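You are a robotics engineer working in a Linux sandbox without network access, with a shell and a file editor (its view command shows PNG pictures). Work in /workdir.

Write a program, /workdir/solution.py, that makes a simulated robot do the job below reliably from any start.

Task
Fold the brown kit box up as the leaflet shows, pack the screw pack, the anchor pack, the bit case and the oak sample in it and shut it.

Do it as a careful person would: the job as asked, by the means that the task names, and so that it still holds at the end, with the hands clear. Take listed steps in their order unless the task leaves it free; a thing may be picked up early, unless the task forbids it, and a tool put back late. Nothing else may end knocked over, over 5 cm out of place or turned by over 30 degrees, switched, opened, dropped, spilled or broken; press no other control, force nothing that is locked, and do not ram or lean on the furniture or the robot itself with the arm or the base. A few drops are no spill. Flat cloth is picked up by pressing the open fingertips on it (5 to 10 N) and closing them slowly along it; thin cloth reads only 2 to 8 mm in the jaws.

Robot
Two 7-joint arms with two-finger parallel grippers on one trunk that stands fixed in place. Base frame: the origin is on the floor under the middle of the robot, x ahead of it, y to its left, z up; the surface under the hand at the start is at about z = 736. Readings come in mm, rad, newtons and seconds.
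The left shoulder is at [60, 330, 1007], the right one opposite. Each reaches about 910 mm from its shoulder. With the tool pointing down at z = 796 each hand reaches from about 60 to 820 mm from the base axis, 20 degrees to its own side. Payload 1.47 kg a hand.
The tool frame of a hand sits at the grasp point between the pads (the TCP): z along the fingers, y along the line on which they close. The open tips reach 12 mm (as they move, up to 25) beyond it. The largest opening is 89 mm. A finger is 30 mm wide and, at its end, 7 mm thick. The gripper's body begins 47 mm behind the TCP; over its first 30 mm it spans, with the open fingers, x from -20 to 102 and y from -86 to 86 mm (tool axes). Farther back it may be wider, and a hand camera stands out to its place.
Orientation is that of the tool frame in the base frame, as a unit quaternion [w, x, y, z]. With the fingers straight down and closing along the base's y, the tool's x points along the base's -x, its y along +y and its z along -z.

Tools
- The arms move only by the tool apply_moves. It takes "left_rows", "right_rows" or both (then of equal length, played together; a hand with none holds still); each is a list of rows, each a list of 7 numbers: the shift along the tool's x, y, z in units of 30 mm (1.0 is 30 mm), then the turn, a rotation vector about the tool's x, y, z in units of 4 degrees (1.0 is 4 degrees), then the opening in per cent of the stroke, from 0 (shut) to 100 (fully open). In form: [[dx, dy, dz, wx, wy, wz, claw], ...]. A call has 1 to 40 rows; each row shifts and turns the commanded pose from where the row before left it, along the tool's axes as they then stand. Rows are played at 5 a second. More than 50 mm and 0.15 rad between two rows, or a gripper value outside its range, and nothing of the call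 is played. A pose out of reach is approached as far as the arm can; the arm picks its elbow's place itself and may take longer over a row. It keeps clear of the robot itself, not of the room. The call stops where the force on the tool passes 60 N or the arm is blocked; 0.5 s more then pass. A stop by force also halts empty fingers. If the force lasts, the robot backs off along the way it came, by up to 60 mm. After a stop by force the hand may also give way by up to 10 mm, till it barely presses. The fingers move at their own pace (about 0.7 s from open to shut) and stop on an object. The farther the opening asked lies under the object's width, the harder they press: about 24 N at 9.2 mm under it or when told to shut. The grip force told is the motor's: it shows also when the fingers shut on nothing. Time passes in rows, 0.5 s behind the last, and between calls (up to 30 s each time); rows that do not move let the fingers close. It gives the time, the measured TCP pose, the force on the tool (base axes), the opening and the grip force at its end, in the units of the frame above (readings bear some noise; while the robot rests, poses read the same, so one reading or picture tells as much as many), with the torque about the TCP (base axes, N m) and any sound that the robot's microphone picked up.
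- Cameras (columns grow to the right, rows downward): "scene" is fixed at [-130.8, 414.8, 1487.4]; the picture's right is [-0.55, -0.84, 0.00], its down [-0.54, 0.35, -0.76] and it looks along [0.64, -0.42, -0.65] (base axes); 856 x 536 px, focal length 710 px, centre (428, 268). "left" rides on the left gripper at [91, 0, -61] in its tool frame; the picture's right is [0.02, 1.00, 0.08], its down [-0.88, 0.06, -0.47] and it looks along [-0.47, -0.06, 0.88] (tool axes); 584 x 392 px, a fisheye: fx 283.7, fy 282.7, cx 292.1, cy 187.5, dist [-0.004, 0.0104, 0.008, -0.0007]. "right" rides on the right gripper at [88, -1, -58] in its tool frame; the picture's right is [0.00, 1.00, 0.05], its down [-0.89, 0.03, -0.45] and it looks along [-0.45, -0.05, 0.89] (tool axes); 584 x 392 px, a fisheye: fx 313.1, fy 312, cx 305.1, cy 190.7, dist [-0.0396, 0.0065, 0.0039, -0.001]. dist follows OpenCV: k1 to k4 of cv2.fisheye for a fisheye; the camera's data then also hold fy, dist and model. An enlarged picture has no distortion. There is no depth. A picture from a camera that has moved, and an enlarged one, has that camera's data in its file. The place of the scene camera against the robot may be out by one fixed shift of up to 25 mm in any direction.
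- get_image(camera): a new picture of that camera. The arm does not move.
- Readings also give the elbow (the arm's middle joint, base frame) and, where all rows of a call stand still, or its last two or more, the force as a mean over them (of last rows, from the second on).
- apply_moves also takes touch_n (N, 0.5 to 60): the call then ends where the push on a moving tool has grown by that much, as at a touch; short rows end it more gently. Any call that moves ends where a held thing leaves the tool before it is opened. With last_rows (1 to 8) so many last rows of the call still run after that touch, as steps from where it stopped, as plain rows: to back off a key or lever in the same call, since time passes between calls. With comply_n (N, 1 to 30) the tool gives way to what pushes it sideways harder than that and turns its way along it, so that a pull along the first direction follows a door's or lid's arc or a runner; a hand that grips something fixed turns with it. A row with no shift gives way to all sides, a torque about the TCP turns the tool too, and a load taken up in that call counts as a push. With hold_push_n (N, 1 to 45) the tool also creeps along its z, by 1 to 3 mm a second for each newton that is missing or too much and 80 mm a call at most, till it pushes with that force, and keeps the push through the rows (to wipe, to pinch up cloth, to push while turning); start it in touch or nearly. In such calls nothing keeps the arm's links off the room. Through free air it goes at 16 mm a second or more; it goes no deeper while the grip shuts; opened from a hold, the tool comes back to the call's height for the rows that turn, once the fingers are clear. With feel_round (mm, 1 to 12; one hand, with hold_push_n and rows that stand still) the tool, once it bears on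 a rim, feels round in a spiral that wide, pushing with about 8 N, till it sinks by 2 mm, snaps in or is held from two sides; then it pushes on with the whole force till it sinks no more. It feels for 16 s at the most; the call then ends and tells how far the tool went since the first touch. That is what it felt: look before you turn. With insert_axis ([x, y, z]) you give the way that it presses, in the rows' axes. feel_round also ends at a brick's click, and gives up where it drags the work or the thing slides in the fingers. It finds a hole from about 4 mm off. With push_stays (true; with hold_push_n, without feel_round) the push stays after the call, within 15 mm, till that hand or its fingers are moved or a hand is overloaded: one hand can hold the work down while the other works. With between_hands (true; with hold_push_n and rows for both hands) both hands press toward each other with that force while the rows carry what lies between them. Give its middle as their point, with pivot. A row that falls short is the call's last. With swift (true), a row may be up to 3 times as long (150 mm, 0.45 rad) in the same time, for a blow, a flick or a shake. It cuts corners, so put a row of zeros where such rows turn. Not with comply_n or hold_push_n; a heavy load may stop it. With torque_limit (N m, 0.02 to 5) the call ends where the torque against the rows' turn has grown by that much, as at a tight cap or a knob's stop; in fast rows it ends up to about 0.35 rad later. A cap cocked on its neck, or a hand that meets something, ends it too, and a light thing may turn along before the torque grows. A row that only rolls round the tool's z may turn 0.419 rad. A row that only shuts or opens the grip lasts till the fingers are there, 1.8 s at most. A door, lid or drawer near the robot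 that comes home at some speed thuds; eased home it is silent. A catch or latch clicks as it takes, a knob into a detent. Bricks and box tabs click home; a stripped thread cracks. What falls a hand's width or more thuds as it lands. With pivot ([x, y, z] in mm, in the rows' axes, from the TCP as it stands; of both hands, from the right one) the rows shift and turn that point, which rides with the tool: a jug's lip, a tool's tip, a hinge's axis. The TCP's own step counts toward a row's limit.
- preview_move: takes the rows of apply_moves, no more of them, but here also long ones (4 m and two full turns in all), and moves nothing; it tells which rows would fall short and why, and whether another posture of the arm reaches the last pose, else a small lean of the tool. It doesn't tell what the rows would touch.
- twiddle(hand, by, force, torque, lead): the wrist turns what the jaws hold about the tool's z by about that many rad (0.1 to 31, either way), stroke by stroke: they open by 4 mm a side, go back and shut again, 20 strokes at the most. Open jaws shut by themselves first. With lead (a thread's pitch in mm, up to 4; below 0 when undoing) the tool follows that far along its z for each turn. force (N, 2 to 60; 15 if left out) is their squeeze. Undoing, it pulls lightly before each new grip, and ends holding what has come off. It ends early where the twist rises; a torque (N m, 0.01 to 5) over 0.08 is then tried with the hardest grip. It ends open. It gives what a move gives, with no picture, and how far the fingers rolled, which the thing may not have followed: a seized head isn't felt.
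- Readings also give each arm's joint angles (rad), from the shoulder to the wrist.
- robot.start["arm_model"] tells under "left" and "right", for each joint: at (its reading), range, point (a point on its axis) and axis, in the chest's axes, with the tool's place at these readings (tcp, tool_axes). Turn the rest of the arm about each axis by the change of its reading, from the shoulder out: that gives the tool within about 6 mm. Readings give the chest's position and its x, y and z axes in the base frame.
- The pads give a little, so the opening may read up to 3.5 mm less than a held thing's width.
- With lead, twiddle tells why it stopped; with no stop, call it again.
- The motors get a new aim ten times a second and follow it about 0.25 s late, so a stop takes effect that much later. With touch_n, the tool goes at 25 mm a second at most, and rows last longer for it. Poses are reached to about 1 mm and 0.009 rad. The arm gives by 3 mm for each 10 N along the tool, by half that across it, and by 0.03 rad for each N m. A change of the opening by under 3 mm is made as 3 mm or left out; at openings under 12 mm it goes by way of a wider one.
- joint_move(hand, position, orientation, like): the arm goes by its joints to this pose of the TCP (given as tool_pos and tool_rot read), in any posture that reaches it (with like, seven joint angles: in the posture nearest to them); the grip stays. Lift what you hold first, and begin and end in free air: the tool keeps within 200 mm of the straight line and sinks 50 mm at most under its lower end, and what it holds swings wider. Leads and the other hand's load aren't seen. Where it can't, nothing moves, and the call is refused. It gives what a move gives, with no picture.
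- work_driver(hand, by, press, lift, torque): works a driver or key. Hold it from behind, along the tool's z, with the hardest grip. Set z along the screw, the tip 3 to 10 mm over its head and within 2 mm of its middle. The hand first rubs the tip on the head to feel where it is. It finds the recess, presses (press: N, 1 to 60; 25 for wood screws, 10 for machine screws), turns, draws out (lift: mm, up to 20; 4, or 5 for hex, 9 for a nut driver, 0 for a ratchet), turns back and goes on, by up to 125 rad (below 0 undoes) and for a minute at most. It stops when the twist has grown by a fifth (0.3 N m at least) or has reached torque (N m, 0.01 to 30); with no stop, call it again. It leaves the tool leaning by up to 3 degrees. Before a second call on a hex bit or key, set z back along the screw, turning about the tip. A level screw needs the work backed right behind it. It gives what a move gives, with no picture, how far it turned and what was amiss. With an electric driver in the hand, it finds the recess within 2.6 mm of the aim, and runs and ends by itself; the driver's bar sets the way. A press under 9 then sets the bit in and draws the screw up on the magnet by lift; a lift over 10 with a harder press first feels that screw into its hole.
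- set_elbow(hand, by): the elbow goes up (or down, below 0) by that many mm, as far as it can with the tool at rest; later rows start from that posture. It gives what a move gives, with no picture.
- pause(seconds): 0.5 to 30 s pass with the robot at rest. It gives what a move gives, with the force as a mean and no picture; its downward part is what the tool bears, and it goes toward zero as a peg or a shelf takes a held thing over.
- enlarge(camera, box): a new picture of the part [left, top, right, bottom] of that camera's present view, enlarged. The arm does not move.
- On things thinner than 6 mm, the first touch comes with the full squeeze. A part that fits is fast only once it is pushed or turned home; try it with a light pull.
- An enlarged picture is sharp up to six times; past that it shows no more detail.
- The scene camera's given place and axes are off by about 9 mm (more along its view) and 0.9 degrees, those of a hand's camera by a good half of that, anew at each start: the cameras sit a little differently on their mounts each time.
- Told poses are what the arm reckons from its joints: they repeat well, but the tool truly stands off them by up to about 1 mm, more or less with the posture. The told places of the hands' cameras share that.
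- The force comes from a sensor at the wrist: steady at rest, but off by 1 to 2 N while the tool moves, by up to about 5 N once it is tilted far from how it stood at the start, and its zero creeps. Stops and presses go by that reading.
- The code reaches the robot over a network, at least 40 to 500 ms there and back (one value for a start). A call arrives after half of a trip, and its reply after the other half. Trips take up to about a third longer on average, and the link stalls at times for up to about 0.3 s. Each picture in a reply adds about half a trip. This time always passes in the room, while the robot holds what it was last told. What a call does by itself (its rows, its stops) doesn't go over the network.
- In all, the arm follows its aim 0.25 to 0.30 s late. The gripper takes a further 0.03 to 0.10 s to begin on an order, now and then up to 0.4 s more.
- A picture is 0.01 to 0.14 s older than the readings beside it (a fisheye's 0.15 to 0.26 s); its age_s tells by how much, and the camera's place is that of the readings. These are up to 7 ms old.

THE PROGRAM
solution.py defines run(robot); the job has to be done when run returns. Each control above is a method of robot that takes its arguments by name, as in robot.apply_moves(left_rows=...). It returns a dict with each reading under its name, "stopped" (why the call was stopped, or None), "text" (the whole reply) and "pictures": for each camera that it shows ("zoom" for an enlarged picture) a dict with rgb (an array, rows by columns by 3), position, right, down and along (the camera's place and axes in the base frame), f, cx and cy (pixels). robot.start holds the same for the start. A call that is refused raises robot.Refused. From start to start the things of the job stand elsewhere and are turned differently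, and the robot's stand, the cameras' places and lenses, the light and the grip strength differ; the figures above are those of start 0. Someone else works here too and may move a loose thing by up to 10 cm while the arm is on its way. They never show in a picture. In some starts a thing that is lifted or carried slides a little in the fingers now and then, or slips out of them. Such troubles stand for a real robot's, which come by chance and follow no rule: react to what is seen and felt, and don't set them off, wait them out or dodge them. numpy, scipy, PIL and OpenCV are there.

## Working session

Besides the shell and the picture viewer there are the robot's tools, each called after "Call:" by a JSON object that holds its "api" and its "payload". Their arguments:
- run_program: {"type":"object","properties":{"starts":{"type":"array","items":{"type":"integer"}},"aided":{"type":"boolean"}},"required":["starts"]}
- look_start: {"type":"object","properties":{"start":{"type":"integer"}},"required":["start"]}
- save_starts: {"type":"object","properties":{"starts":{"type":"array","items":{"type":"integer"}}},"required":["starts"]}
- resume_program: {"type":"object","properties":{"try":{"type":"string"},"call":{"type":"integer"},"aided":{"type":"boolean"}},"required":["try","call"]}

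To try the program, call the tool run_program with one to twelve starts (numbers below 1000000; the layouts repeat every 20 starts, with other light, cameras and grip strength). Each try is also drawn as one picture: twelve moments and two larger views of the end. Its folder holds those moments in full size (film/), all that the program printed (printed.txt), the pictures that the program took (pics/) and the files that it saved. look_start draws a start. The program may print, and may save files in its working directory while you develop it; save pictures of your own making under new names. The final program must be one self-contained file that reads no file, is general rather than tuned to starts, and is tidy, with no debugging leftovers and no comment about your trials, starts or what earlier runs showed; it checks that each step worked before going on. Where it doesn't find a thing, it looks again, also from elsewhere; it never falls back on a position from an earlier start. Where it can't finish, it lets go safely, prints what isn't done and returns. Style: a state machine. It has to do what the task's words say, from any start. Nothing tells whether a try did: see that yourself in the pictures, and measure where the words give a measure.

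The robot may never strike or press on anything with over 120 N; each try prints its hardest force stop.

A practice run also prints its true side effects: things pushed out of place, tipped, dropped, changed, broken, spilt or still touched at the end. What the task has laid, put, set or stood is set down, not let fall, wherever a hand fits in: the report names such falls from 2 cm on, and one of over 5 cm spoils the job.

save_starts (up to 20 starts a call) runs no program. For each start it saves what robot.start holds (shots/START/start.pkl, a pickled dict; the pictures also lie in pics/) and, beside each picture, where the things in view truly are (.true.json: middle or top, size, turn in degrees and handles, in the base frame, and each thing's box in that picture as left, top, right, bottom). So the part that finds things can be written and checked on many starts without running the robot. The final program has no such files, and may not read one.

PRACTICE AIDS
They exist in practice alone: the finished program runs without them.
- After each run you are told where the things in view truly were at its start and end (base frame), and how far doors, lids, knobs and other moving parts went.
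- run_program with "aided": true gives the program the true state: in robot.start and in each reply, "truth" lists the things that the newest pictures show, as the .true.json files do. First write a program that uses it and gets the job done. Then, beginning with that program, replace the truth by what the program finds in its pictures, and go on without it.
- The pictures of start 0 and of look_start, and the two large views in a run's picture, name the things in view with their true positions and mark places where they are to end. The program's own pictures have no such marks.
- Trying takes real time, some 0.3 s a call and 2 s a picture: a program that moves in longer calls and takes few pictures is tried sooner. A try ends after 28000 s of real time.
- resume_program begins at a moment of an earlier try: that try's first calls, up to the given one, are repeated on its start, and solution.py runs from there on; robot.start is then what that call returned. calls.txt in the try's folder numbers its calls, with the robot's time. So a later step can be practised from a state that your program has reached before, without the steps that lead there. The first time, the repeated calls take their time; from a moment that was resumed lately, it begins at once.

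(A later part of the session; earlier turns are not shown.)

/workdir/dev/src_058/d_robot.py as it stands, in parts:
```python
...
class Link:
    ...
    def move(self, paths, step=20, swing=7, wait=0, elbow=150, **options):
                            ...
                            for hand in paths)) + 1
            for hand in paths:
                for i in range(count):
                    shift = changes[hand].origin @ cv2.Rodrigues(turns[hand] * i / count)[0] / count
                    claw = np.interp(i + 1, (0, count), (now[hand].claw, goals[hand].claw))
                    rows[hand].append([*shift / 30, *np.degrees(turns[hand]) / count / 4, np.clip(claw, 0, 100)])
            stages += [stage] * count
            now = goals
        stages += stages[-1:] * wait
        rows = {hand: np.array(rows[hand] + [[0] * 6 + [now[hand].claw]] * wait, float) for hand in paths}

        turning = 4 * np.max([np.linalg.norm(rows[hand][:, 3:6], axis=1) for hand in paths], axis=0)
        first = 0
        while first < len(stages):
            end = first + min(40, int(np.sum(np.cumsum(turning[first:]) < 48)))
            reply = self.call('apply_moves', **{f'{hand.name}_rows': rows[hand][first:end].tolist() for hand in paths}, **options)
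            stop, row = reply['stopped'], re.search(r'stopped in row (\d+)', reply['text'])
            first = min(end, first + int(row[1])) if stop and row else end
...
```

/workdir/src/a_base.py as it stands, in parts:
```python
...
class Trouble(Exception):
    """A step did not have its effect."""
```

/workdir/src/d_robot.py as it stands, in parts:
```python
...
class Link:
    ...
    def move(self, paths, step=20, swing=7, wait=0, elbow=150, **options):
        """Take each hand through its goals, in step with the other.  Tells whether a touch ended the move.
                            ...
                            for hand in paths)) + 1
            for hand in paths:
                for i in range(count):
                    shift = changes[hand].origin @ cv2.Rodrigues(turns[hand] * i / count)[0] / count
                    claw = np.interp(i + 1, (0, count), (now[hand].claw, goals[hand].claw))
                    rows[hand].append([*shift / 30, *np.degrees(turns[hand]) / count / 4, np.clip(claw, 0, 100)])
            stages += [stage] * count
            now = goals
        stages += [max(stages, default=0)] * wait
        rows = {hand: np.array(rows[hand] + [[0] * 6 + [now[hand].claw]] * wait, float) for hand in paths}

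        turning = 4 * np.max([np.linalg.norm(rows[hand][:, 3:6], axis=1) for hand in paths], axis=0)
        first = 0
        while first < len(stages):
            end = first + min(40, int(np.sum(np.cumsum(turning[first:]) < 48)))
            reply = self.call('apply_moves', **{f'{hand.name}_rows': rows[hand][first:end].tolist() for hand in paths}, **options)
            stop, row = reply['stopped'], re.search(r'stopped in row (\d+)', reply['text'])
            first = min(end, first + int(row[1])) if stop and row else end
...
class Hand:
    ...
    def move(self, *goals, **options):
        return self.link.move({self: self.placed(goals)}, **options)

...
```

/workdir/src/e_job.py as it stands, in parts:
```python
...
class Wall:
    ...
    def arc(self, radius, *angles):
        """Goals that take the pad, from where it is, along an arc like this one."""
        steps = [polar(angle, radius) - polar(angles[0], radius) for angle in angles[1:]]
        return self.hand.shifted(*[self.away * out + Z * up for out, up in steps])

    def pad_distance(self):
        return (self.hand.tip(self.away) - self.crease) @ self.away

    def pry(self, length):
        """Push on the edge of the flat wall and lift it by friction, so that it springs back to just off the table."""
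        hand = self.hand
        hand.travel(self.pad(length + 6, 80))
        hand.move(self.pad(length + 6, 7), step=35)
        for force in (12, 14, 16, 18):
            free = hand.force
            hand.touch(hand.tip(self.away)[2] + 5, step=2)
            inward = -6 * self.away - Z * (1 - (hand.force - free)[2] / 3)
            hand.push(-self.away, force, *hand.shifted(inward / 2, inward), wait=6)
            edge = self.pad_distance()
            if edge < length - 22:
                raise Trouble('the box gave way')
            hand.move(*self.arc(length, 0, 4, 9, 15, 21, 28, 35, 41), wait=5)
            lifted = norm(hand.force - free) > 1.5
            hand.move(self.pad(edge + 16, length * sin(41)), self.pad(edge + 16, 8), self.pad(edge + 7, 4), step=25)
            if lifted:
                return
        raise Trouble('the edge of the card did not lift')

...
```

```bash
cd /workdir && sed -n 330,660p src/e_job.py; cat src/z_run.py
```

```text
        hand, wall, h = self.front_hand, self.front_wall(), self.box['h']
        length = 2 * h + 4
        wall.pry(length)
        hand.move(wall.pad(length + 6, 3, 25), wall.pad(length - 12, 3, 25), step=8)
        wall.seize(length, h)
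        hand.jaws(8)
        twist = [(30, 15, 0), (20, 35, 0), (14, 55, 0), (10, 75, 1), (8, 92, 3), (8, 108, 5)]
        hand.move(*[wall.pinch((a, fold), (h, beyond), 8) for a, fold, beyond in twist], step=8, wait=5)
        lift = [(15, 85), (30, 65), (45, 52), (60, 45), (75, 40), (92, 35)]
        hand.move(*[wall.pinch(folds, (h, 5), 8) for folds in lift], step=8, wait=15)
        hand.move(*[wall.pinch(folds, (h, 5), 8) for folds in ((75, 45), (60, 50), (47, 50))], step=8)
        hand.release()
        self.note({'front': 46, 'top': 46})
        self.locate(hand, 'front', 'top')
        if self.box['top'] < 35:
            raise Trouble('the inner wall did not fold')

    def roll_front_wall(self):
        """Bring the front wall up and the inner wall over the ears, with both side walls held upright; then tuck it in."""
        w, d, h = self.box.size
        hand, wall = self.front_hand, self.front_wall()
        wall.crease -= self.far * (w / 2 - 70)
        self.let_go()
        self.back_hand.grip_wall(self.far * w / 2 + Y * 10 + Z * 20, pointing(Y, Y * 25), CARD)
        self.back_hand.push(-Z, 12, wait=4, push_stays=True)
        self.note({('side', int(self.far[0])): 90})
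        self.locate(hand, 'front', 'top')

        def corner(a, fold, span, swing=-15):
            """One fingertip on the inner wall, and the other lower, toward the near side or swung round to the front."""
            way, camera = -self.far * cos(swing) - Y * sin(swing), self.far * sin(swing) - Y * cos(swing)
            tip = wall.point((a, fold), (h, h - 14), CARD / 2) + FINGER_WIDTH / 2 * (camera - self.far)
            jaws = span, tip[2] - (h - 10)
            return tool_at(tip, pointing(camera, way * bearing(jaws)), min(100, norm(jaws) / STROKE), -way)

        def fork(fold, below, beyond):
            """One pad `below` the front wall's top and the other `beyond` it."""
            return wall.fork(h - below, (90, 90, fold - 90), (h, 6, beyond - 6))

        rise = [corner(a, fold, 79) for a, fold in np.linspace((self.box['front'], self.box['top']), (62, 62), 4)]
        hand.travel(*[Goal(Frame(shift) * rise[0].frame, rise[0].claw) for shift in ((0, -22, 50), (0, -22, 0))])
        hand.move(*rise, step=8)
        goals = [corner(a, fold, 58.5) for a, fold in ((62, 62), (78, 73), (91, 82), (91, 89))]
        goals += [corner(91, 89, span, swing) for span, swing in ((66, 0), (77, 25), (77, 45), (h + 3, 70), (h - 6, 90))]
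        goals += [fork(97, 12, h - 14)]
        goals += [fork(fold, below * (h - 11.5) / 38, h - 11.5) for fold, below in ((110, 13), (125, 19), (140, 25), (150, 30), (160, 32))]
        goals += [wall.pad(CARD / 2 + sin(max(0, -lean)) * (h - 12), 14, lean, claw)
                  for lean, claw in ((-6, 32), (-14, 38), (-14, 33), (-10, 24), (-6, 18), (-2, 12), (1, 11))]
        for goal in goals:
            hand.move(goal, step=6, swing=4)
            if norm(hand.force) > 28:
                raise Trouble('the inner wall jammed')
        hand.jaws(0)
        rolled = hand.grips(WALL_TOP + CARD)
        hand.release()
        if not rolled:
            raise Trouble('the inner wall did not roll down')
        self.note({name: 90 for name in ('front', 'top', 'inner', *[n for s in SIDES for n in (('side', s), ('ear', s, -1))])})

    def lock_tabs(self):
        _, d, h = self.box.size
        hand = self.front_hand
        hand.move(*[tool_at((0, WALL_TOP - d / 2, h + z), pointing(self.far)) for z in (35, 12)])
        if not hand.touch(20):
            raise Trouble('the top of the front wall was not felt')
        hand.push(-Z, 22, wait=6)
        hand.move(*hand.shifted(Z * 45))
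        if self.link.clicks < 2:
            raise Trouble('the tabs did not click into their slots')

    def grip_front_wall(self):
        self.front_hand.grip_wall(vec(0, (WALL_TOP - self.box['d']) / 2, 14), pointing(self.far), WALL_TOP + CARD)

    def back_wall(self):
        return Wall(self.back_hand, Y * self.box['d'] / 2, Y, self.far)

    def raise_back_wall(self):
        """Tip the box so that a finger gets under the lid, and raise the back wall by the lid."""
        _, d, h = self.box.size
        front, hand, wall = self.front_hand, self.back_hand, self.back_wall()
        length = 2 * h + d - 19
        if hand.grips(CARD):
            hand.release()
        self.park(hand)
        self.locate(front)
        self.grip_front_wall()
        upright = front.here
        hand.travel(wall.pad(length + 20, 130, 30), wall.pad(length + 20, 40, 40))
        front.move(Goal(about(-Y * (d + CARD) / 2, X, 13) * upright), swing=3)
        hand.move(wall.pad(length - 28, 40, 40))
        front.move(Goal(upright), swing=3)
        wall.seize(length, h + d - LID_GRIP)
        hand.move(*[wall.pinch((a, 7), (h, d - LID_GRIP)) for a in (45, 55, 65, 75, 85, 92)], wait=10)
        hand.move(*[wall.pinch((a, 10), (h, d - LID_GRIP)) for a in (80, 70, 58, 47)])
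        if not hand.grips(CARD):
            raise Trouble('the lid slipped from the fingers')
        self.note({'back': 47, 'lid': 10})

    def wing_path(self, s):
        """Goals that lead the shut fingers to a wing's edge, and goals that fold the wing flat and leave it."""
        w, d, h = self.box.size
        slope = self.box['back'] + self.box['lid']
        out, up = chain((self.box['back'], self.box['lid']), (h, (d + 21) / 2))
        crease, inward = vec(s * (w / 2 - 4.5), d / 2 + out, up + CARD / 2), vec(0, -sin(slope), cos(slope))

        def behind(angle, radius, lean_out, lean_own):
            along, normal = s * X * cos(angle) + inward * sin(angle), inward * cos(angle) - s * X * sin(angle)
            return against(crease, along, normal, pointing(-Y, (s * lean_out, -lean_own)), radius, max(h - 9, radius + 1))

        edge = crease + s * X * (h - 9) - 24 * inward - 8 * np.cross(inward, X)
        approach = [tool_at(tip, pointing(-Y, (s * 14, -22))) for tip in
                    ((s * (w / 2 + 55), 40, 125), edge + s * X * 20, edge + s * X * 8)]
        sweep = [behind(a, h - 20, *lean) for a, *lean in
                 ((80, 12, 22), (100, 6, 22), (120, 0, 24), (140, 0, 28), (158, 0, 30), (175, 0, 30))]
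        leave = [*sweep[-2:1:-1], behind(90, h - 20, 0, 18), behind(70, h + 10, 0, 18),
                 tool_at((s * 120, 20, 135), pointing(-Y, -Y * 20))]
        return approach, [(h - 9) * (s * X * (cos(a) - 1) + inward * sin(a)) for a in range(10, 61, 10)], sweep, leave

    def fold_wings(self):
        hand = self.front_hand
        self.grip_front_wall()
        self.grip_lid()
        far_wing = self.wing_path(self.far[0])
        place = choose_place(self.box, self.table, Needs([(hand, goal) for goal in far_wing[0][:2] + far_wing[2]],
                                                         [(self.far[0] * (self.box['w'] / 2 + 60), y, 20) for y in (40, 170)]))
        if place is not self.box:
            grips = {holder: [Goal(holder.here)] for holder in self.hands}
            self.box = place
            self.together(grips, step=15, swing=3)
        hand.release()
        hand.travel(tool_at((0, -40, 140), pointing(-Y)))
        for s in SIDES:
            if self.box['wing', s] < 75:
                approach, lift, sweep, leave = self.wing_path(s)
                hand.travel(*approach[:2])
                free = hand.force
                hand.push(-s * X, 4, approach[2], wait=7)
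                hand.move(*hand.shifted(*lift))
                hand.move(*sweep[:3], step=12)
                hand.move(*sweep[3:], step=12, wait=8)
                resisted = norm(hand.force - free) > 1.5
                hand.move(*leave)
                if not resisted:
                    raise Trouble('a wing of the lid did not fold')
                self.note({('wing', s): 92})

    def grip_lid(self):
        _, d, h = self.box.size
        hand, wall = self.back_hand, self.back_wall()
        if not hand.grips(CARD):
            folds = self.box['back'], self.box['lid']
            hand.travel(wall.pinch(folds, (h, d + 80), 100))
            hand.move(*[wall.pinch(folds, (h, d + by), claw) for by, claw in ((0, 100), (0, 20), (-LID_GRIP, 20))])
            hand.jaws(0)
            if not hand.grips(CARD):
                raise Trouble('the lid was not gripped')
            hand.move(wall.pinch((47, 10), (h, d - LID_GRIP)))
            self.note({'back': 47, 'lid': 10})

    def fold_flap(self):
        _, d, h = self.box.size
        hand, wall, lengths = self.back_hand, self.back_wall(), (h, d - 10, 6)
        self.grip_front_wall()
        self.grip_lid()
        hand.jaws(15)
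        hand.move(wall.pinch((47, 10, 0), lengths, 15))
        hand.jaws(0)
        hand.move(*[wall.pinch(folds, lengths) for folds in ((44, 8, 25), (40, 7, 50), (36, 6, 70), (33, 5, 88))], step=8, wait=3)
        gripped = hand.grips(CARD)
        hand.move(*[wall.pinch(folds, lengths) for folds in ((38, 7, 65), (42, 8, 42))], step=8)
        hand.release()
        self.front_hand.release()
        if not gripped:
            raise Trouble('the flap slipped from the fingers')
        self.note({'back': 39, 'lid': 3, 'flap': 43})
        self.park(hand)
        self.locate(self.front_hand, 'back', 'lid')

    def search(self, name):
        """Look all over the table for a thing."""
        for x, spread in ((510, 300), (400, 430), (380, 200), (560, 220)):
            for hand in self.hands:
                self.park(hand)
            self.note_things(self.look_with_both(x, 50, spread, self.box['z'] + 240, (1, 0), (-28, 0)))
            if name in self.things:
                return
        raise Trouble(f'the {name} was not found')

    def pick(self, name):
        """Close in on a thing in two looks, grip it and lift it."""
        for _ in range(5):
            if name not in self.things:
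                self.search(name)
            expected = self.things.pop(name)
            hand = self.hands[int(expected['y'] < 0)]
            grip = choose_grip(hand, expected, np.vstack([self.box.rim(), self.table.fences()]))

            def over(thing, back):
                return Goal(self.site().inverse() * thing.frame * grip * Frame(-Z * back), 100)

            self.park(self.other(hand))
            hand.cruise(over(expected, 130))
            self.note_things([self.link.look(hand.name)], [name])
            thing = self.things.get(name)
            if not thing or norm(thing.frame.origin - expected.frame.origin) > 25 or abs(wrap(thing['yaw'] - expected['yaw'], 180)) > 15:
                continue
            thing = thing.changed({'yaw': expected['yaw'] + wrap(thing['yaw'] - expected['yaw'], 180)})
            hand.move(over(thing, 45), step=30, wait=2)
            thing, share, _ = fit(thing, [self.link.look(hand.name)], THING_DOUBT, (16, 10, 6, 4))
            if share < 0.3:
                continue
            hand.move(over(thing, 22))
            if hand.move(over(thing, 0), step=5, touch_n=5):
                continue
            hand.jaws(0)
            self.load = Load(hand, thing, grip)
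            if not self.load.held():
                raise Trouble(f'the {name} was not gripped')
            # The pads turn the thing square to them.
            square = Frame(axes=turn(Z, -wrap(bearing(grip.axes[:, 1]) - 90, 180)))
            self.load = Load(hand, thing.changed({'width': hand.width + 1}), square * grip)
            del self.things[name]
            hand.move(Goal(over(thing, 50).frame))
            return
        raise Trouble(f'the {name} could not be reached')

    def lower(self, place, shifts=((0, 0),)):
        """Lower the load to a place (in the box's frame) until it rests, and let go.  Shifts dodge what is in the way."""
        load, hand = self.load, self.load.hand
        for shift in shifts:
            above, below = [Goal(Frame((*shift, z)) * place * load.grip) for z in (27, -5)]
            hand.move(above, step=25)
            if not load.held():
                raise Trouble(f'the {load.thing.name} slipped from the fingers')
            hand.move(below, step=4, touch_n=4)
            if hand.here.origin[2] - below.frame.origin[2] < 13:
                break
        hand.push(-Z, 3, wait=4)
        thing = load.thing_now().changed({'z': self.box['z'] + place.origin[2]})
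        self.load = None
        hand.release(8)
        return thing

    def set_aside(self):
        """Set the load down on the table, where it can be gripped from above."""
        hand, thing = self.load.hand, self.load.thing_now()
        spot = choose_spot(hand, self.table, self.box.rim())
        place = self.site().inverse() * Frame(spot, thing.frame.axes)
        hand.cruise(Goal(Frame(Z * 50) * place * self.load.grip))
        self.things[thing.name] = self.lower(place)

    def slot(self, thing):
        """Where a thing goes on the box's floor: three side by side, and the bit case across behind them."""
        w, d, _ = self.box.size
        known = {**self.things, **self.packed, thing.name: thing}
        screws, anchors, bits, oak = [(known[n]['length'], known[n]['width']) if n in known else THINGS[n][:2] for n in THINGS]
        side = w / 2 - np.clip((w - screws[1] - anchors[1] - oak[1]) / 2 - 13, 17, 24)
        slack = d - 26 - screws[0] - bits[1]
        row, middle = 17 + slack / 4 + (screws[0] - d) / 2, (anchors[1] - screws[1]) / 2
        x, y, yaw = dict(zip(THINGS, ((side - screws[1] / 2, row, 90), (anchors[1] / 2 - side, row, 90),
                                      (middle, (d - bits[1]) / 2 - 9 - slack / 4, 0), (middle, row, 90))))[thing.name]
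        return Frame((x, y, CARD), turn(Z, yaw))

    def pack(self, name):
        self.pick(name)
        if self.load.grip.axes[2, 2] > -0.99:
            self.set_aside()
            self.pick(name)
        hand, thing, grip = self.load
        place = self.slot(thing)
        if (place * grip).axes[:, 0] @ (self.far + self.end(hand)) < 0:
            place = place * Frame(axes=turn(Z, 180))
        hand.cruise(Goal(Frame(Z * 140 - place.origin) * place * grip))
        if not self.recognise([self.look(each) for each in self.hands]):
            self.park(self.back_hand)
            self.locate(self.front_hand)
            self.park(self.other(hand))
            hand.cruise(Goal(Frame(Z * 140) * place * grip))
        hand.travel(Goal(Frame(Z * (self.box['h'] + 20)) * place * grip))
        self.packed[name] = self.lower(place, ((0, 0), (4, 3), (-4, 3), (0, -5), (0, 0)))

    def shut_lid(self):
        """One hand swings the lid over; the other first backs the box up and then leads the flap in behind the front wall."""
        _, d, h = self.box.size
        front, back, wall = self.front_hand, self.back_hand, self.back_wall()

        def backstop(out, up):
            return tool_at((0, -d / 2 - out, up), pointing(self.far, -Y * 56))

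        def behind(a, lid, claw, off):
            return tool_at(wall.point((a, lid), (h, 66), off), pointing(self.far, Y * 52), claw, -Y)

        def fork(lid):
            return wall.fork(h - 7, (90, lid), (h, 66))

        def on_flap(lid, flap, radius, off=0):
            off += CARD / 2 + 5 * abs(sin(lid + flap - 135))
            return tool_at(wall.point((90, lid, flap), (h, d - 10, radius * (h - 9) / 40), off), pointing(self.far, -Y * 45))

        self.park(back)
        self.locate(front)
        front.travel(backstop(40, 90), backstop(20, h - 14))
        front.move(backstop(5, h - 14))
        back.travel(tool_at((0, d / 2 + 230, 220), pointing(self.far, Y * 30)),
                    tool_at((0, d / 2 + 220, 50), pointing(self.far, Y * 52)))
        back.move(behind(30, 0, 0, 12), behind(41, 8, 0, 8), behind(60, 15, 20, 7), behind(78, 30, 50, 5), behind(88, 45, 70, 3))
        back.move(fork(55), step=8)
        front.move(backstop(45, 40), tool_at((0, -d / 2 - 45, h + 120), pointing(self.far, -Y * 45)), on_flap(55, 43, 28, 20), step=30)
        for folds in ((55, 43, 28), (55, 60, 28), (56, 80, 28), (58, 100, 26), (60, 112, 23)):
            front.move(on_flap(*folds), step=8)
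        for folds in ((67, 112, 21), (74, 110, 20), (80, 104, 20)):
            self.together({front: [on_flap(*folds)], back: [fork(folds[0])]}, step=6, swing=3)
        front.move(*front.shifted((0, -25, 5)))
        for lid in (85, 90, 92):
            back.move(fork(lid), step=4)
        back.move(*back.shifted((0, 5, 5), (0, 40, 100)))
        self.note({name: 90 for name in LID_PARTS})
        self.park(back)
        front.move(*front.shifted((0, -20, 80)))
        self.locate(front, 'back', 'lid')
        self.park(front)
        if self.box['back'] + self.box['lid'] < 172:
            raise Trouble('the lid did not stay shut')

    def withdraw(self):
        """Set down what is carried, let go of the box and lift both hands clear."""
        if self.load and self.load.held():
            with suppress(Trouble):
                self.set_aside()
        self.load = self.holder = None
        for hand in self.hands:
            with suppress(Trouble):
                if hand.claw < 15 and hand.width > CARD / 2:
                    hand.release()
                hand.move(*hand.shifted(Z * max(0, 130 - hand.tip()[2])), step=25)


STATES = [
    (Job.survey, 'finding the box'),
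    (Job.fold_far_side, 'folding the far side wall'),
    (Job.fold_near_side, 'folding the near side wall'),
    (Job.fold_back_ears, 'folding the back ears'),
    (Job.fold_front_ears, 'folding the front ears'),
    (Job.crease_inner_wall, 'creasing the inner wall'),
    (Job.roll_front_wall, 'rolling the front wall'),
    (Job.lock_tabs, 'locking the tabs'),
    (Job.raise_back_wall, 'raising the back wall'),
    (Job.fold_wings, "folding the lid's wings"),
    (Job.fold_flap, "folding the lid's flap"),
    *[(partial(Job.pack, name=name), f'packing the {name}') for name in THINGS],
    (Job.shut_lid, 'shutting the lid'),
]
ATTEMPTS = 3


def run(robot):
    job, state, failures = Job(robot), 0, Counter()
    while state < len(STATES):
        try:
            STATES[state][0](job)
            state += 1
        except Trouble as trouble:
            failures[state] += 1
            job.withdraw()
            if failures[state] == ATTEMPTS:
                print(f'Stopped, because {trouble}. Not done: {", ".join(words for _, words in STATES[state:])}.')
                return
```

```bash
cd /workdir && python3 - <<'E'
p='src/d_robot.py'
s=open(p).read()
s=s.replace("        stages += stages[-1:] * wait\n","        stages += [max(stages, default=0)] * wait\n")
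open(p,'w').write(s)
p='src/e_job.py'
s=open(p).read()
s=s.replace("""            edge = self.pad_distance()
            hand.move(*self.arc(length""","""            edge = self.pad_distance()
            if edge < length - 22:
                raise Trouble('the box gave way')
            hand.move(*self.arc(length""")
open(p,'w').write(s)
E
cat src/a_base.py src/b_model.py; cat dev/b; cat dev/hook.py; cat dev/s
```

```text
"""Fold the kit box, pack the four things in it and shut it.

Lengths are in mm, angles in degrees and forces in N.  The box frame lies on the table under the middle of
the box's floor, with X across the box, Y from the front wall toward the lid and Z up.
"""
import copy
import re
from collections import Counter, namedtuple
from contextlib import suppress
from functools import partial

import cv2
import numpy as np
from scipy.spatial.transform import Rotation

X, Y, Z = np.eye(3)


def sin(a):
    return np.sin(np.radians(a))


def cos(a):
    return np.cos(np.radians(a))


def bearing(v):
    return float(np.degrees(np.arctan2(v[1], v[0])))


def wrap(a, period=360):
    return (a + period / 2) % period - period / 2


def vec(*v):
    return np.array([*v, 0, 0][:3], float)


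def norm(v):
    return float(np.linalg.norm(v))


def unit(v):
    return np.asarray(v, float) / norm(v)


def turn(axis, angle):
    return cv2.Rodrigues(unit(axis) * np.radians(angle))[0]


class Frame:
    """An origin and three axes (the columns of a matrix)."""

    def __init__(self, origin=(0, 0, 0), axes=None):
        self.origin = np.asarray(origin, float)
        self.axes = np.eye(3) if axes is None else axes

    def out(self, points):
        return np.asarray(points, float) @ self.axes.T + self.origin

    def into(self, points):
        return (np.asarray(points, float) - self.origin) @ self.axes

    def __mul__(self, inner):
        return Frame(self.out(inner.origin), self.axes @ inner.axes)

    def inverse(self):
        return Frame(-self.origin @ self.axes, self.axes.T)


def about(point, axis, angle):
    """The turn about a line, as a frame."""
    axes = turn(axis, angle)
    return Frame(point - axes @ point, axes)


class Trouble(Exception):
    """A step did not have its effect."""


# ---------------------------------------------------------------- shapes

CARD = 3.0
WALL_TOP = 7.0
SIDES = (1, -1)


def blank_panels(w, d, h):
    """name -> (parent, a point of its crease, direction away from the crease, corners), all in the flat blank."""
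    def both_sides(*half):
        return [*half, *[(-x, y) for x, y in half[::-1]]]

    a, b, lid = w / 2, d / 2, d - 10
    top, inner, back = -b - h, -b - h - WALL_TOP, b + h
    flap, wing, foot = h - 9, h - 8.5, inner - h + 3
    tab = [(x * w, foot - y) for x, y in ((0.19, 0), (0.2, 3.3), (0.36, 3.3), (0.37, 0))]
    panels = {
        'floor': (None, (0, 0), Y, both_sides((a, -b), (a, b))),
        'front': ('floor', (0, -b), -Y, both_sides((a + 1.5, top), (a + 1.5, -b))),
        'top': ('front', (0, top), -Y, both_sides((a - 2, inner), (a - 2, top))),
        'inner': ('top', (0, inner), -Y, both_sides(*tab, (a - 5, foot), (a - 2.5, inner))),
        'back': ('floor', (0, b), Y, both_sides((a, b), (a, back))),
        'lid': ('back', (0, back), Y, both_sides((a - 4.5, back), (a - 4.5, back + lid))),
        'flap': ('lid', (0, back + lid), Y, both_sides((a - 9, back + lid), (a - 21, back + lid + flap))),
    }
    for s in SIDES:
        def mirrored(*corners):
            return [(s * x, y) for x, y in corners]

        panels['side', s] = ('floor', (s * a, 0), s * X, mirrored((a, 3 - b), (a + h, 3 - b), (a + h, b - 3), (a, b - 3)))
        for e, length in ((-1, 0.2 * w + 19), (1, h + 7)):
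            ear = ((3, 0), (h - 2, 0), (h - 2, length - 21), (h - 12, length), (3, length))
            panels['ear', s, e] = (('side', s), (0, e * (b - 3)), e * Y,
                                   mirrored(*[(a + x, e * (b - 3 + y)) for x, y in ear]))
        edge = ((5, 0), (8, 0.2), (14, 0.425), (30, 0.75), (52, 1), (lid - 21, 1), (lid - 7, 0))
        panels['wing', s] = ('lid', (s * (a - 4.5), 0), s * X, mirrored(*[(a - 4.5 + x * wing, back + y) for y, x in edge]))
    return panels


class Shape:
    """Flat panels whose place and size are given by named values.  `hue` is the colour axis that sets it off."""
    thickness, hue = CARD, vec(1, 0, -1)

    def __init__(self, values):
        self.values = dict(values)

    def __getitem__(self, name):
        return self.values.get(name, 0.0)

    def changed(self, values):
        other = copy.copy(self)
        other.values = {**self.values, **values}
        return other

    @property
    def frame(self):
        return Frame((self['x'], self['y'], self['z']), turn(Z, self['yaw']))

    def panels(self):
        """name -> (the panel's frame in the room, its corners on its middle plane in that frame)."""
        raise NotImplementedError

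    def edges(self):
        """Start, end and half thickness (as a vector) of every edge of every panel, in the room."""
        rows = []
        for frame, corners in self.panels().values():
            points = frame.out(corners)
            rows += [(p, points[i - 1], frame.axes[:, 2] * self.thickness / 2) for i, p in enumerate(points)]
        return np.array(rows)

    def rim(self):
        """Points along all edges, in the room."""
        edges = self.edges()
        return np.vstack([edges[:, 0] + t * (edges[:, 1] - edges[:, 0]) for t in np.arange(0, 1, 0.2)])

    def faces(self):
        return [frame.out(corners + Z * self.thickness * z) for frame, corners in self.panels().values()
                for z in (-0.5, 0, 0.5)]


class Box(Shape):
    """The kit box: x, y, z, yaw, its size w, d, h, and each panel's fold angle under the panel's name."""

    @property
    def size(self):
        return self['w'], self['d'], self['h']

    def panels(self):
        placed = {}
        for name, (parent, crease, away, corners) in blank_panels(*self.size).items():
            frame = placed[parent][0] if parent else self.frame
            if self[name]:
                frame = frame * about(vec(*crease, CARD / 2), vec(away[1], -away[0]), self[name])
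            placed[name] = frame, np.array([(x, y, CARD / 2) for x, y in corners])
        return placed


# name -> (usual length, usual width, colour axis, range of its hue's bearing from the table's hue)
THINGS = {
    'screw pack': (78, 50, vec(0.5, 0.5, -1), (68, 110)),
    'anchor pack': (66, 44, vec(-1, 0, 1), (-180, -95)),
    'bit case': (112, 28, vec(1, -0.5, -0.5), (-15, 33)),
    'oak sample': (70, 44, vec(1, 0, -1), (33, 68)),
}


class Thing(Shape):
    """One of the things to pack: a block at x, y, z with its length along yaw."""
    thickness = 18.0

    def __init__(self, name, values):
        super().__init__(values)
        self.name, self.hue = name, THINGS[name][2]

    def panels(self):
        half = vec(self['length'], self['width'], self.thickness) / 2
        return {self.name: (self.frame, half * [(1, 1, 1), (-1, 1, 1), (-1, -1, 1), (1, -1, 1)])}


#!/usr/bin/env python3
"""dev/b [final] [retry] [stop=state] [from=RUNDIR:state[:first]]"""
import sys,glob,base64,zlib,pickle,os
os.chdir('/workdir'); src=''.join(open(f).read() for f in sorted(glob.glob('src/*.py'))); o={}
for a in sys.argv[1:]:
    k,_,v=a.partition('='); o[k]=v or True
if 'from' in o:
    d,st,*fi=o['from'].split(':'); d=glob.glob(f'runs/{d}')[0]; raw=open(f'{d}/state_{st}.pkl','rb').read()
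    o['first']=fi[0] if fi else st; o['blob']=base64.b64encode(zlib.compress(raw)).decode(); print('resume',d,'call',pickle.loads(raw)[-1])
if 'final' not in o: src+=f'\n_OPT={o!r}\n'+open('dev/hook.py').read()
open('solution.py','w').write(src); compile(src,'s','exec')


# ======== DEV HOOK
import sys as _sys, pickle as _pickle, base64 as _b64, zlib as _zlib, traceback as _tb
np.set_printoptions(precision=1, suppress=True, linewidth=250)
_log = open('log.txt', 'w'); _T = {}; _S = dict(n=0, ang={}, job=None)
def LOG(*a): _log.write(re.sub(r'\[ ','[',re.sub(' +', ' ', ' '.join(str(x) for x in a))) + '\n'); _log.flush()
def _short(n): return n if n == 'lid' else ''.join(w[0] for w in n.split())
def _err():
    job, b = _S['job'], _T.get('box')
    if not (job and job.box and b): return ''
    return f"E{job.box.frame.into([*b['centre'][:2], b['foot_top_z'][0]]).round().astype(int)}{wrap(b['yaw'] - job.box['yaw']):.0f}" + (f" t{b['tilt']}" if b['tilt'] else '')
_call = Link.call
def _logged(self, control, **kw):
    try: r = _call(self, control, **kw)
    finally: _S['n'] += 1
    for t in r.get('truth') or []: _T[t['name'].replace('brown kit box', '').strip() or 'box'] = t
    ang = {_short(n): round(t['now']) for n, t in _T.items() if 'now' in t}
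    ch = ' '.join(f'{n}={a}' for n, a in sorted(ang.items()) if abs(a - _S['ang'].get(n, 0)) > 1)
    _S['ang'].update({n: a for n, a in ang.items() if abs(a - _S['ang'].get(n, 0)) > 1})
    f = _sys._getframe(1); who = []
    while f:
        if f.f_code.co_name not in ('move', 'push', 'touch', 'jaws', 'together', 'travel', 'raise_elbow', '<dictcomp>', '<listcomp>', 'look'): who.append(f'{f.f_code.co_name}:{f.f_lineno - f.f_code.co_firstlineno}')
        f = f.f_back
    job = _S['job']; txt = ''
    for h in job.hands:
        if h.name + '_rows' in kw: txt += f" {'F' if h is job.front_hand else 'B'} {h.tip()} f{h.force.round().astype(int)} w{h.width:.0f}" + (f' el{h.elbow_swing * -h.side:.0f}' if abs(h.elbow_swing) > 45 else '')
    if control == 'set_elbow': txt = 'elbow ' + ' '.join(f'{h.elbow_swing * -h.side:.0f}' for h in job.hands)
    rem = [l for l in r['text'].split('\n') if not l.startswith(('time_s', 'left_', 'right_', 'chest', 'left joints', 'right joints')) and 'as was asked' not in l and 'left the tool' not in l] if control == 'apply_moves' else []
    th = ''
    for n in THINGS:
        if n in _T and job.box:
            t = _T[n]; key = (*t['centre'], t['yaw'], t['tilt'])
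            if np.abs(np.subtract(key, _S.get(n, key))).max() > 2: th += f" {n[:3]}{job.box.frame.into(t['centre']).round().astype(int)}{wrap(t['yaw'] - job.box['yaw'], 180):.0f}/{t['tilt']}"; _S[n] = key
            _S.setdefault(n, key)
    LOG(_S['n'], who[0], txt or control, ch, _err(), th, ('REM ' + ' '.join(rem)[:150].replace('; the commanded pose is now the measured one', '')) if rem else '')
    return r
Link.call = _logged
_fit = fit
def fit(shape, views, doubts, searches, mounts=()):
    o = _fit(shape, views, doubts, searches, mounts)
    if isinstance(shape, Box):
        LOG(f'  fit share {o[1]:.2f} sp {max(o[2]["x"], o[2]["y"]):.2f} at', np.array([o[0][k] for k in ('x', 'y', 'yaw')]), ' '.join(f"{k if isinstance(k, str) else k[0][0] + ''.join('+-'[i < 0] for i in k[1:])}={o[0][k]:.0f}" for k in doubts if k not in ('x', 'y', 'yaw')))
        _pickle.dump((shape.values, o[0].values, doubts, [(v.camera, v.lens, v.mount) for v in views], _T), open(f'fit{_S["n"]:03d}.pkl', 'wb'))
    elif _sys._getframe(1).f_code.co_name != 'spot_things' or _S['job'].table:
        t = _T.get(shape.name)
        LOG(f'  fit {shape.name[:3]} share {o[1]:.2f} size {o[0]["length"]:.0f}x{o[0]["width"]:.0f}', *(('true', t['size'][:2], 'err', o[0].frame.into(t['centre'])[:2], f"{wrap(t['yaw'] - o[0]['yaw'], 180):.0f}") if t else (o[0].frame.origin,)))
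    return o
def _save(job, i):
    d = {k: v for k, v in job.__dict__.items() if k not in ('link', 'hands', 'front_hand', 'back_hand', 'holder', 'box', 'table', 'things', 'packed', 'load')}; d['_packed'] = {n: x.values for n, x in job.packed.items()}
    t = job.table and {k: v.astype(np.float16) for k, v in job.table.__dict__.items() if k in ('clearances', 'margins')}
    _pickle.dump((d, job.box and job.box.values, t, {n: x.values for n, x in job.things.items()}, job.link.mounts, job.link.clicks, job.front_hand.name, job.holder and job.holder.name, [h.claw for h in job.hands], _S['n']), open(f'state_{i}.pkl', 'wb'))
def _load(job, blob):
    d, box, t, things, mounts, job.link.clicks, front, holder, claws, _S['n'] = _pickle.loads(_zlib.decompress(_b64.b64decode(blob)))
    job.__dict__.update(d); job.box = Box(box); job.link.mounts = mounts; job.things = {n: Thing(n, v) for n, v in things.items()}
    job.table = TableMap.__new__(TableMap); job.table.__dict__.update({k: v.astype(np.float32) for k, v in t.items()}, grid=TopView((100, -650), (1000, 800), box['z'], 4), things=job.things); job.packed = {n: Thing(n, v) for n, v in job.__dict__.pop('_packed', {}).items()}
    H = {h.name: h for h in job.hands}; job.front_hand = H[front]; job.back_hand = [h for h in job.hands if h.name != front][0]; job.holder = H.get(holder)
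    for h, c in zip(job.hands, claws): h.claw = c
class _Halt(Exception): pass
_Job_init = Job.__init__
def _init(self, robot):
    if 'left_tool_pos' not in robot.start: robot.start.update(robot.pause(seconds=0.5))
    _Job_init(self, robot); _S['job'] = self
    if _OPT.get('blob'): _load(self, _OPT['blob'])
Job.__init__ = _init
def _wrap(fn):
    if not hasattr(fn, '__name__'): fn.__name__ = 'pack_' + fn.keywords['name'].split()[0]
    def state(job):
        name = fn.__name__
        if _OPT.get('first') and not _S.get('began') and name != _OPT['first']: return
        _S['began'] = True
        _save(job, name); LOG(f'== {name} call {_S["n"]} t {job.link.readings["time_s"]:.0f}', _err(), ' '.join(f'{n}={a}' for n, a in sorted(_S['ang'].items())))
        if name == _OPT.get('stop'): raise _Halt
        try: return fn(job)
        except Trouble as t:
            LOG('!! TROUBLE', name, t)
            if not _OPT.get('retry'):
                for c in ('left', 'right'): job.link.look(c)
                raise _Halt
            raise
    state.__name__ = fn.__name__
    return state
STATES = [(_wrap(s[0]), *s[1:]) for s in STATES]
_run = run
def run(robot):
    try: _run(robot)
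    except _Halt: pass
    except Exception: LOG('!! CRASH', _tb.format_exc())
    if _S['job']: _save(_S['job'], 'end'); LOG(f'== END call {_S["n"]} t {_S["job"].link.readings["time_s"]:.0f}', _err(), ' '.join(f'{n}={a}' for n, a in sorted(_S['ang'].items())))
#!/bin/bash
# dev/s [run number] [grep pattern]: summary of every start of a run
cd /workdir; n=${1:-$(ls runs | tail -1 | cut -c1-3)}; [ "$n" = . ] && n=$(ls runs | tail -1 | cut -c1-3)
for d in runs/${n}_*; do echo "# $d"; grep -E "${2:-^!!|^== END|Error|File }" $d/log.txt | cut -c1-${3:-220}; done; date
```

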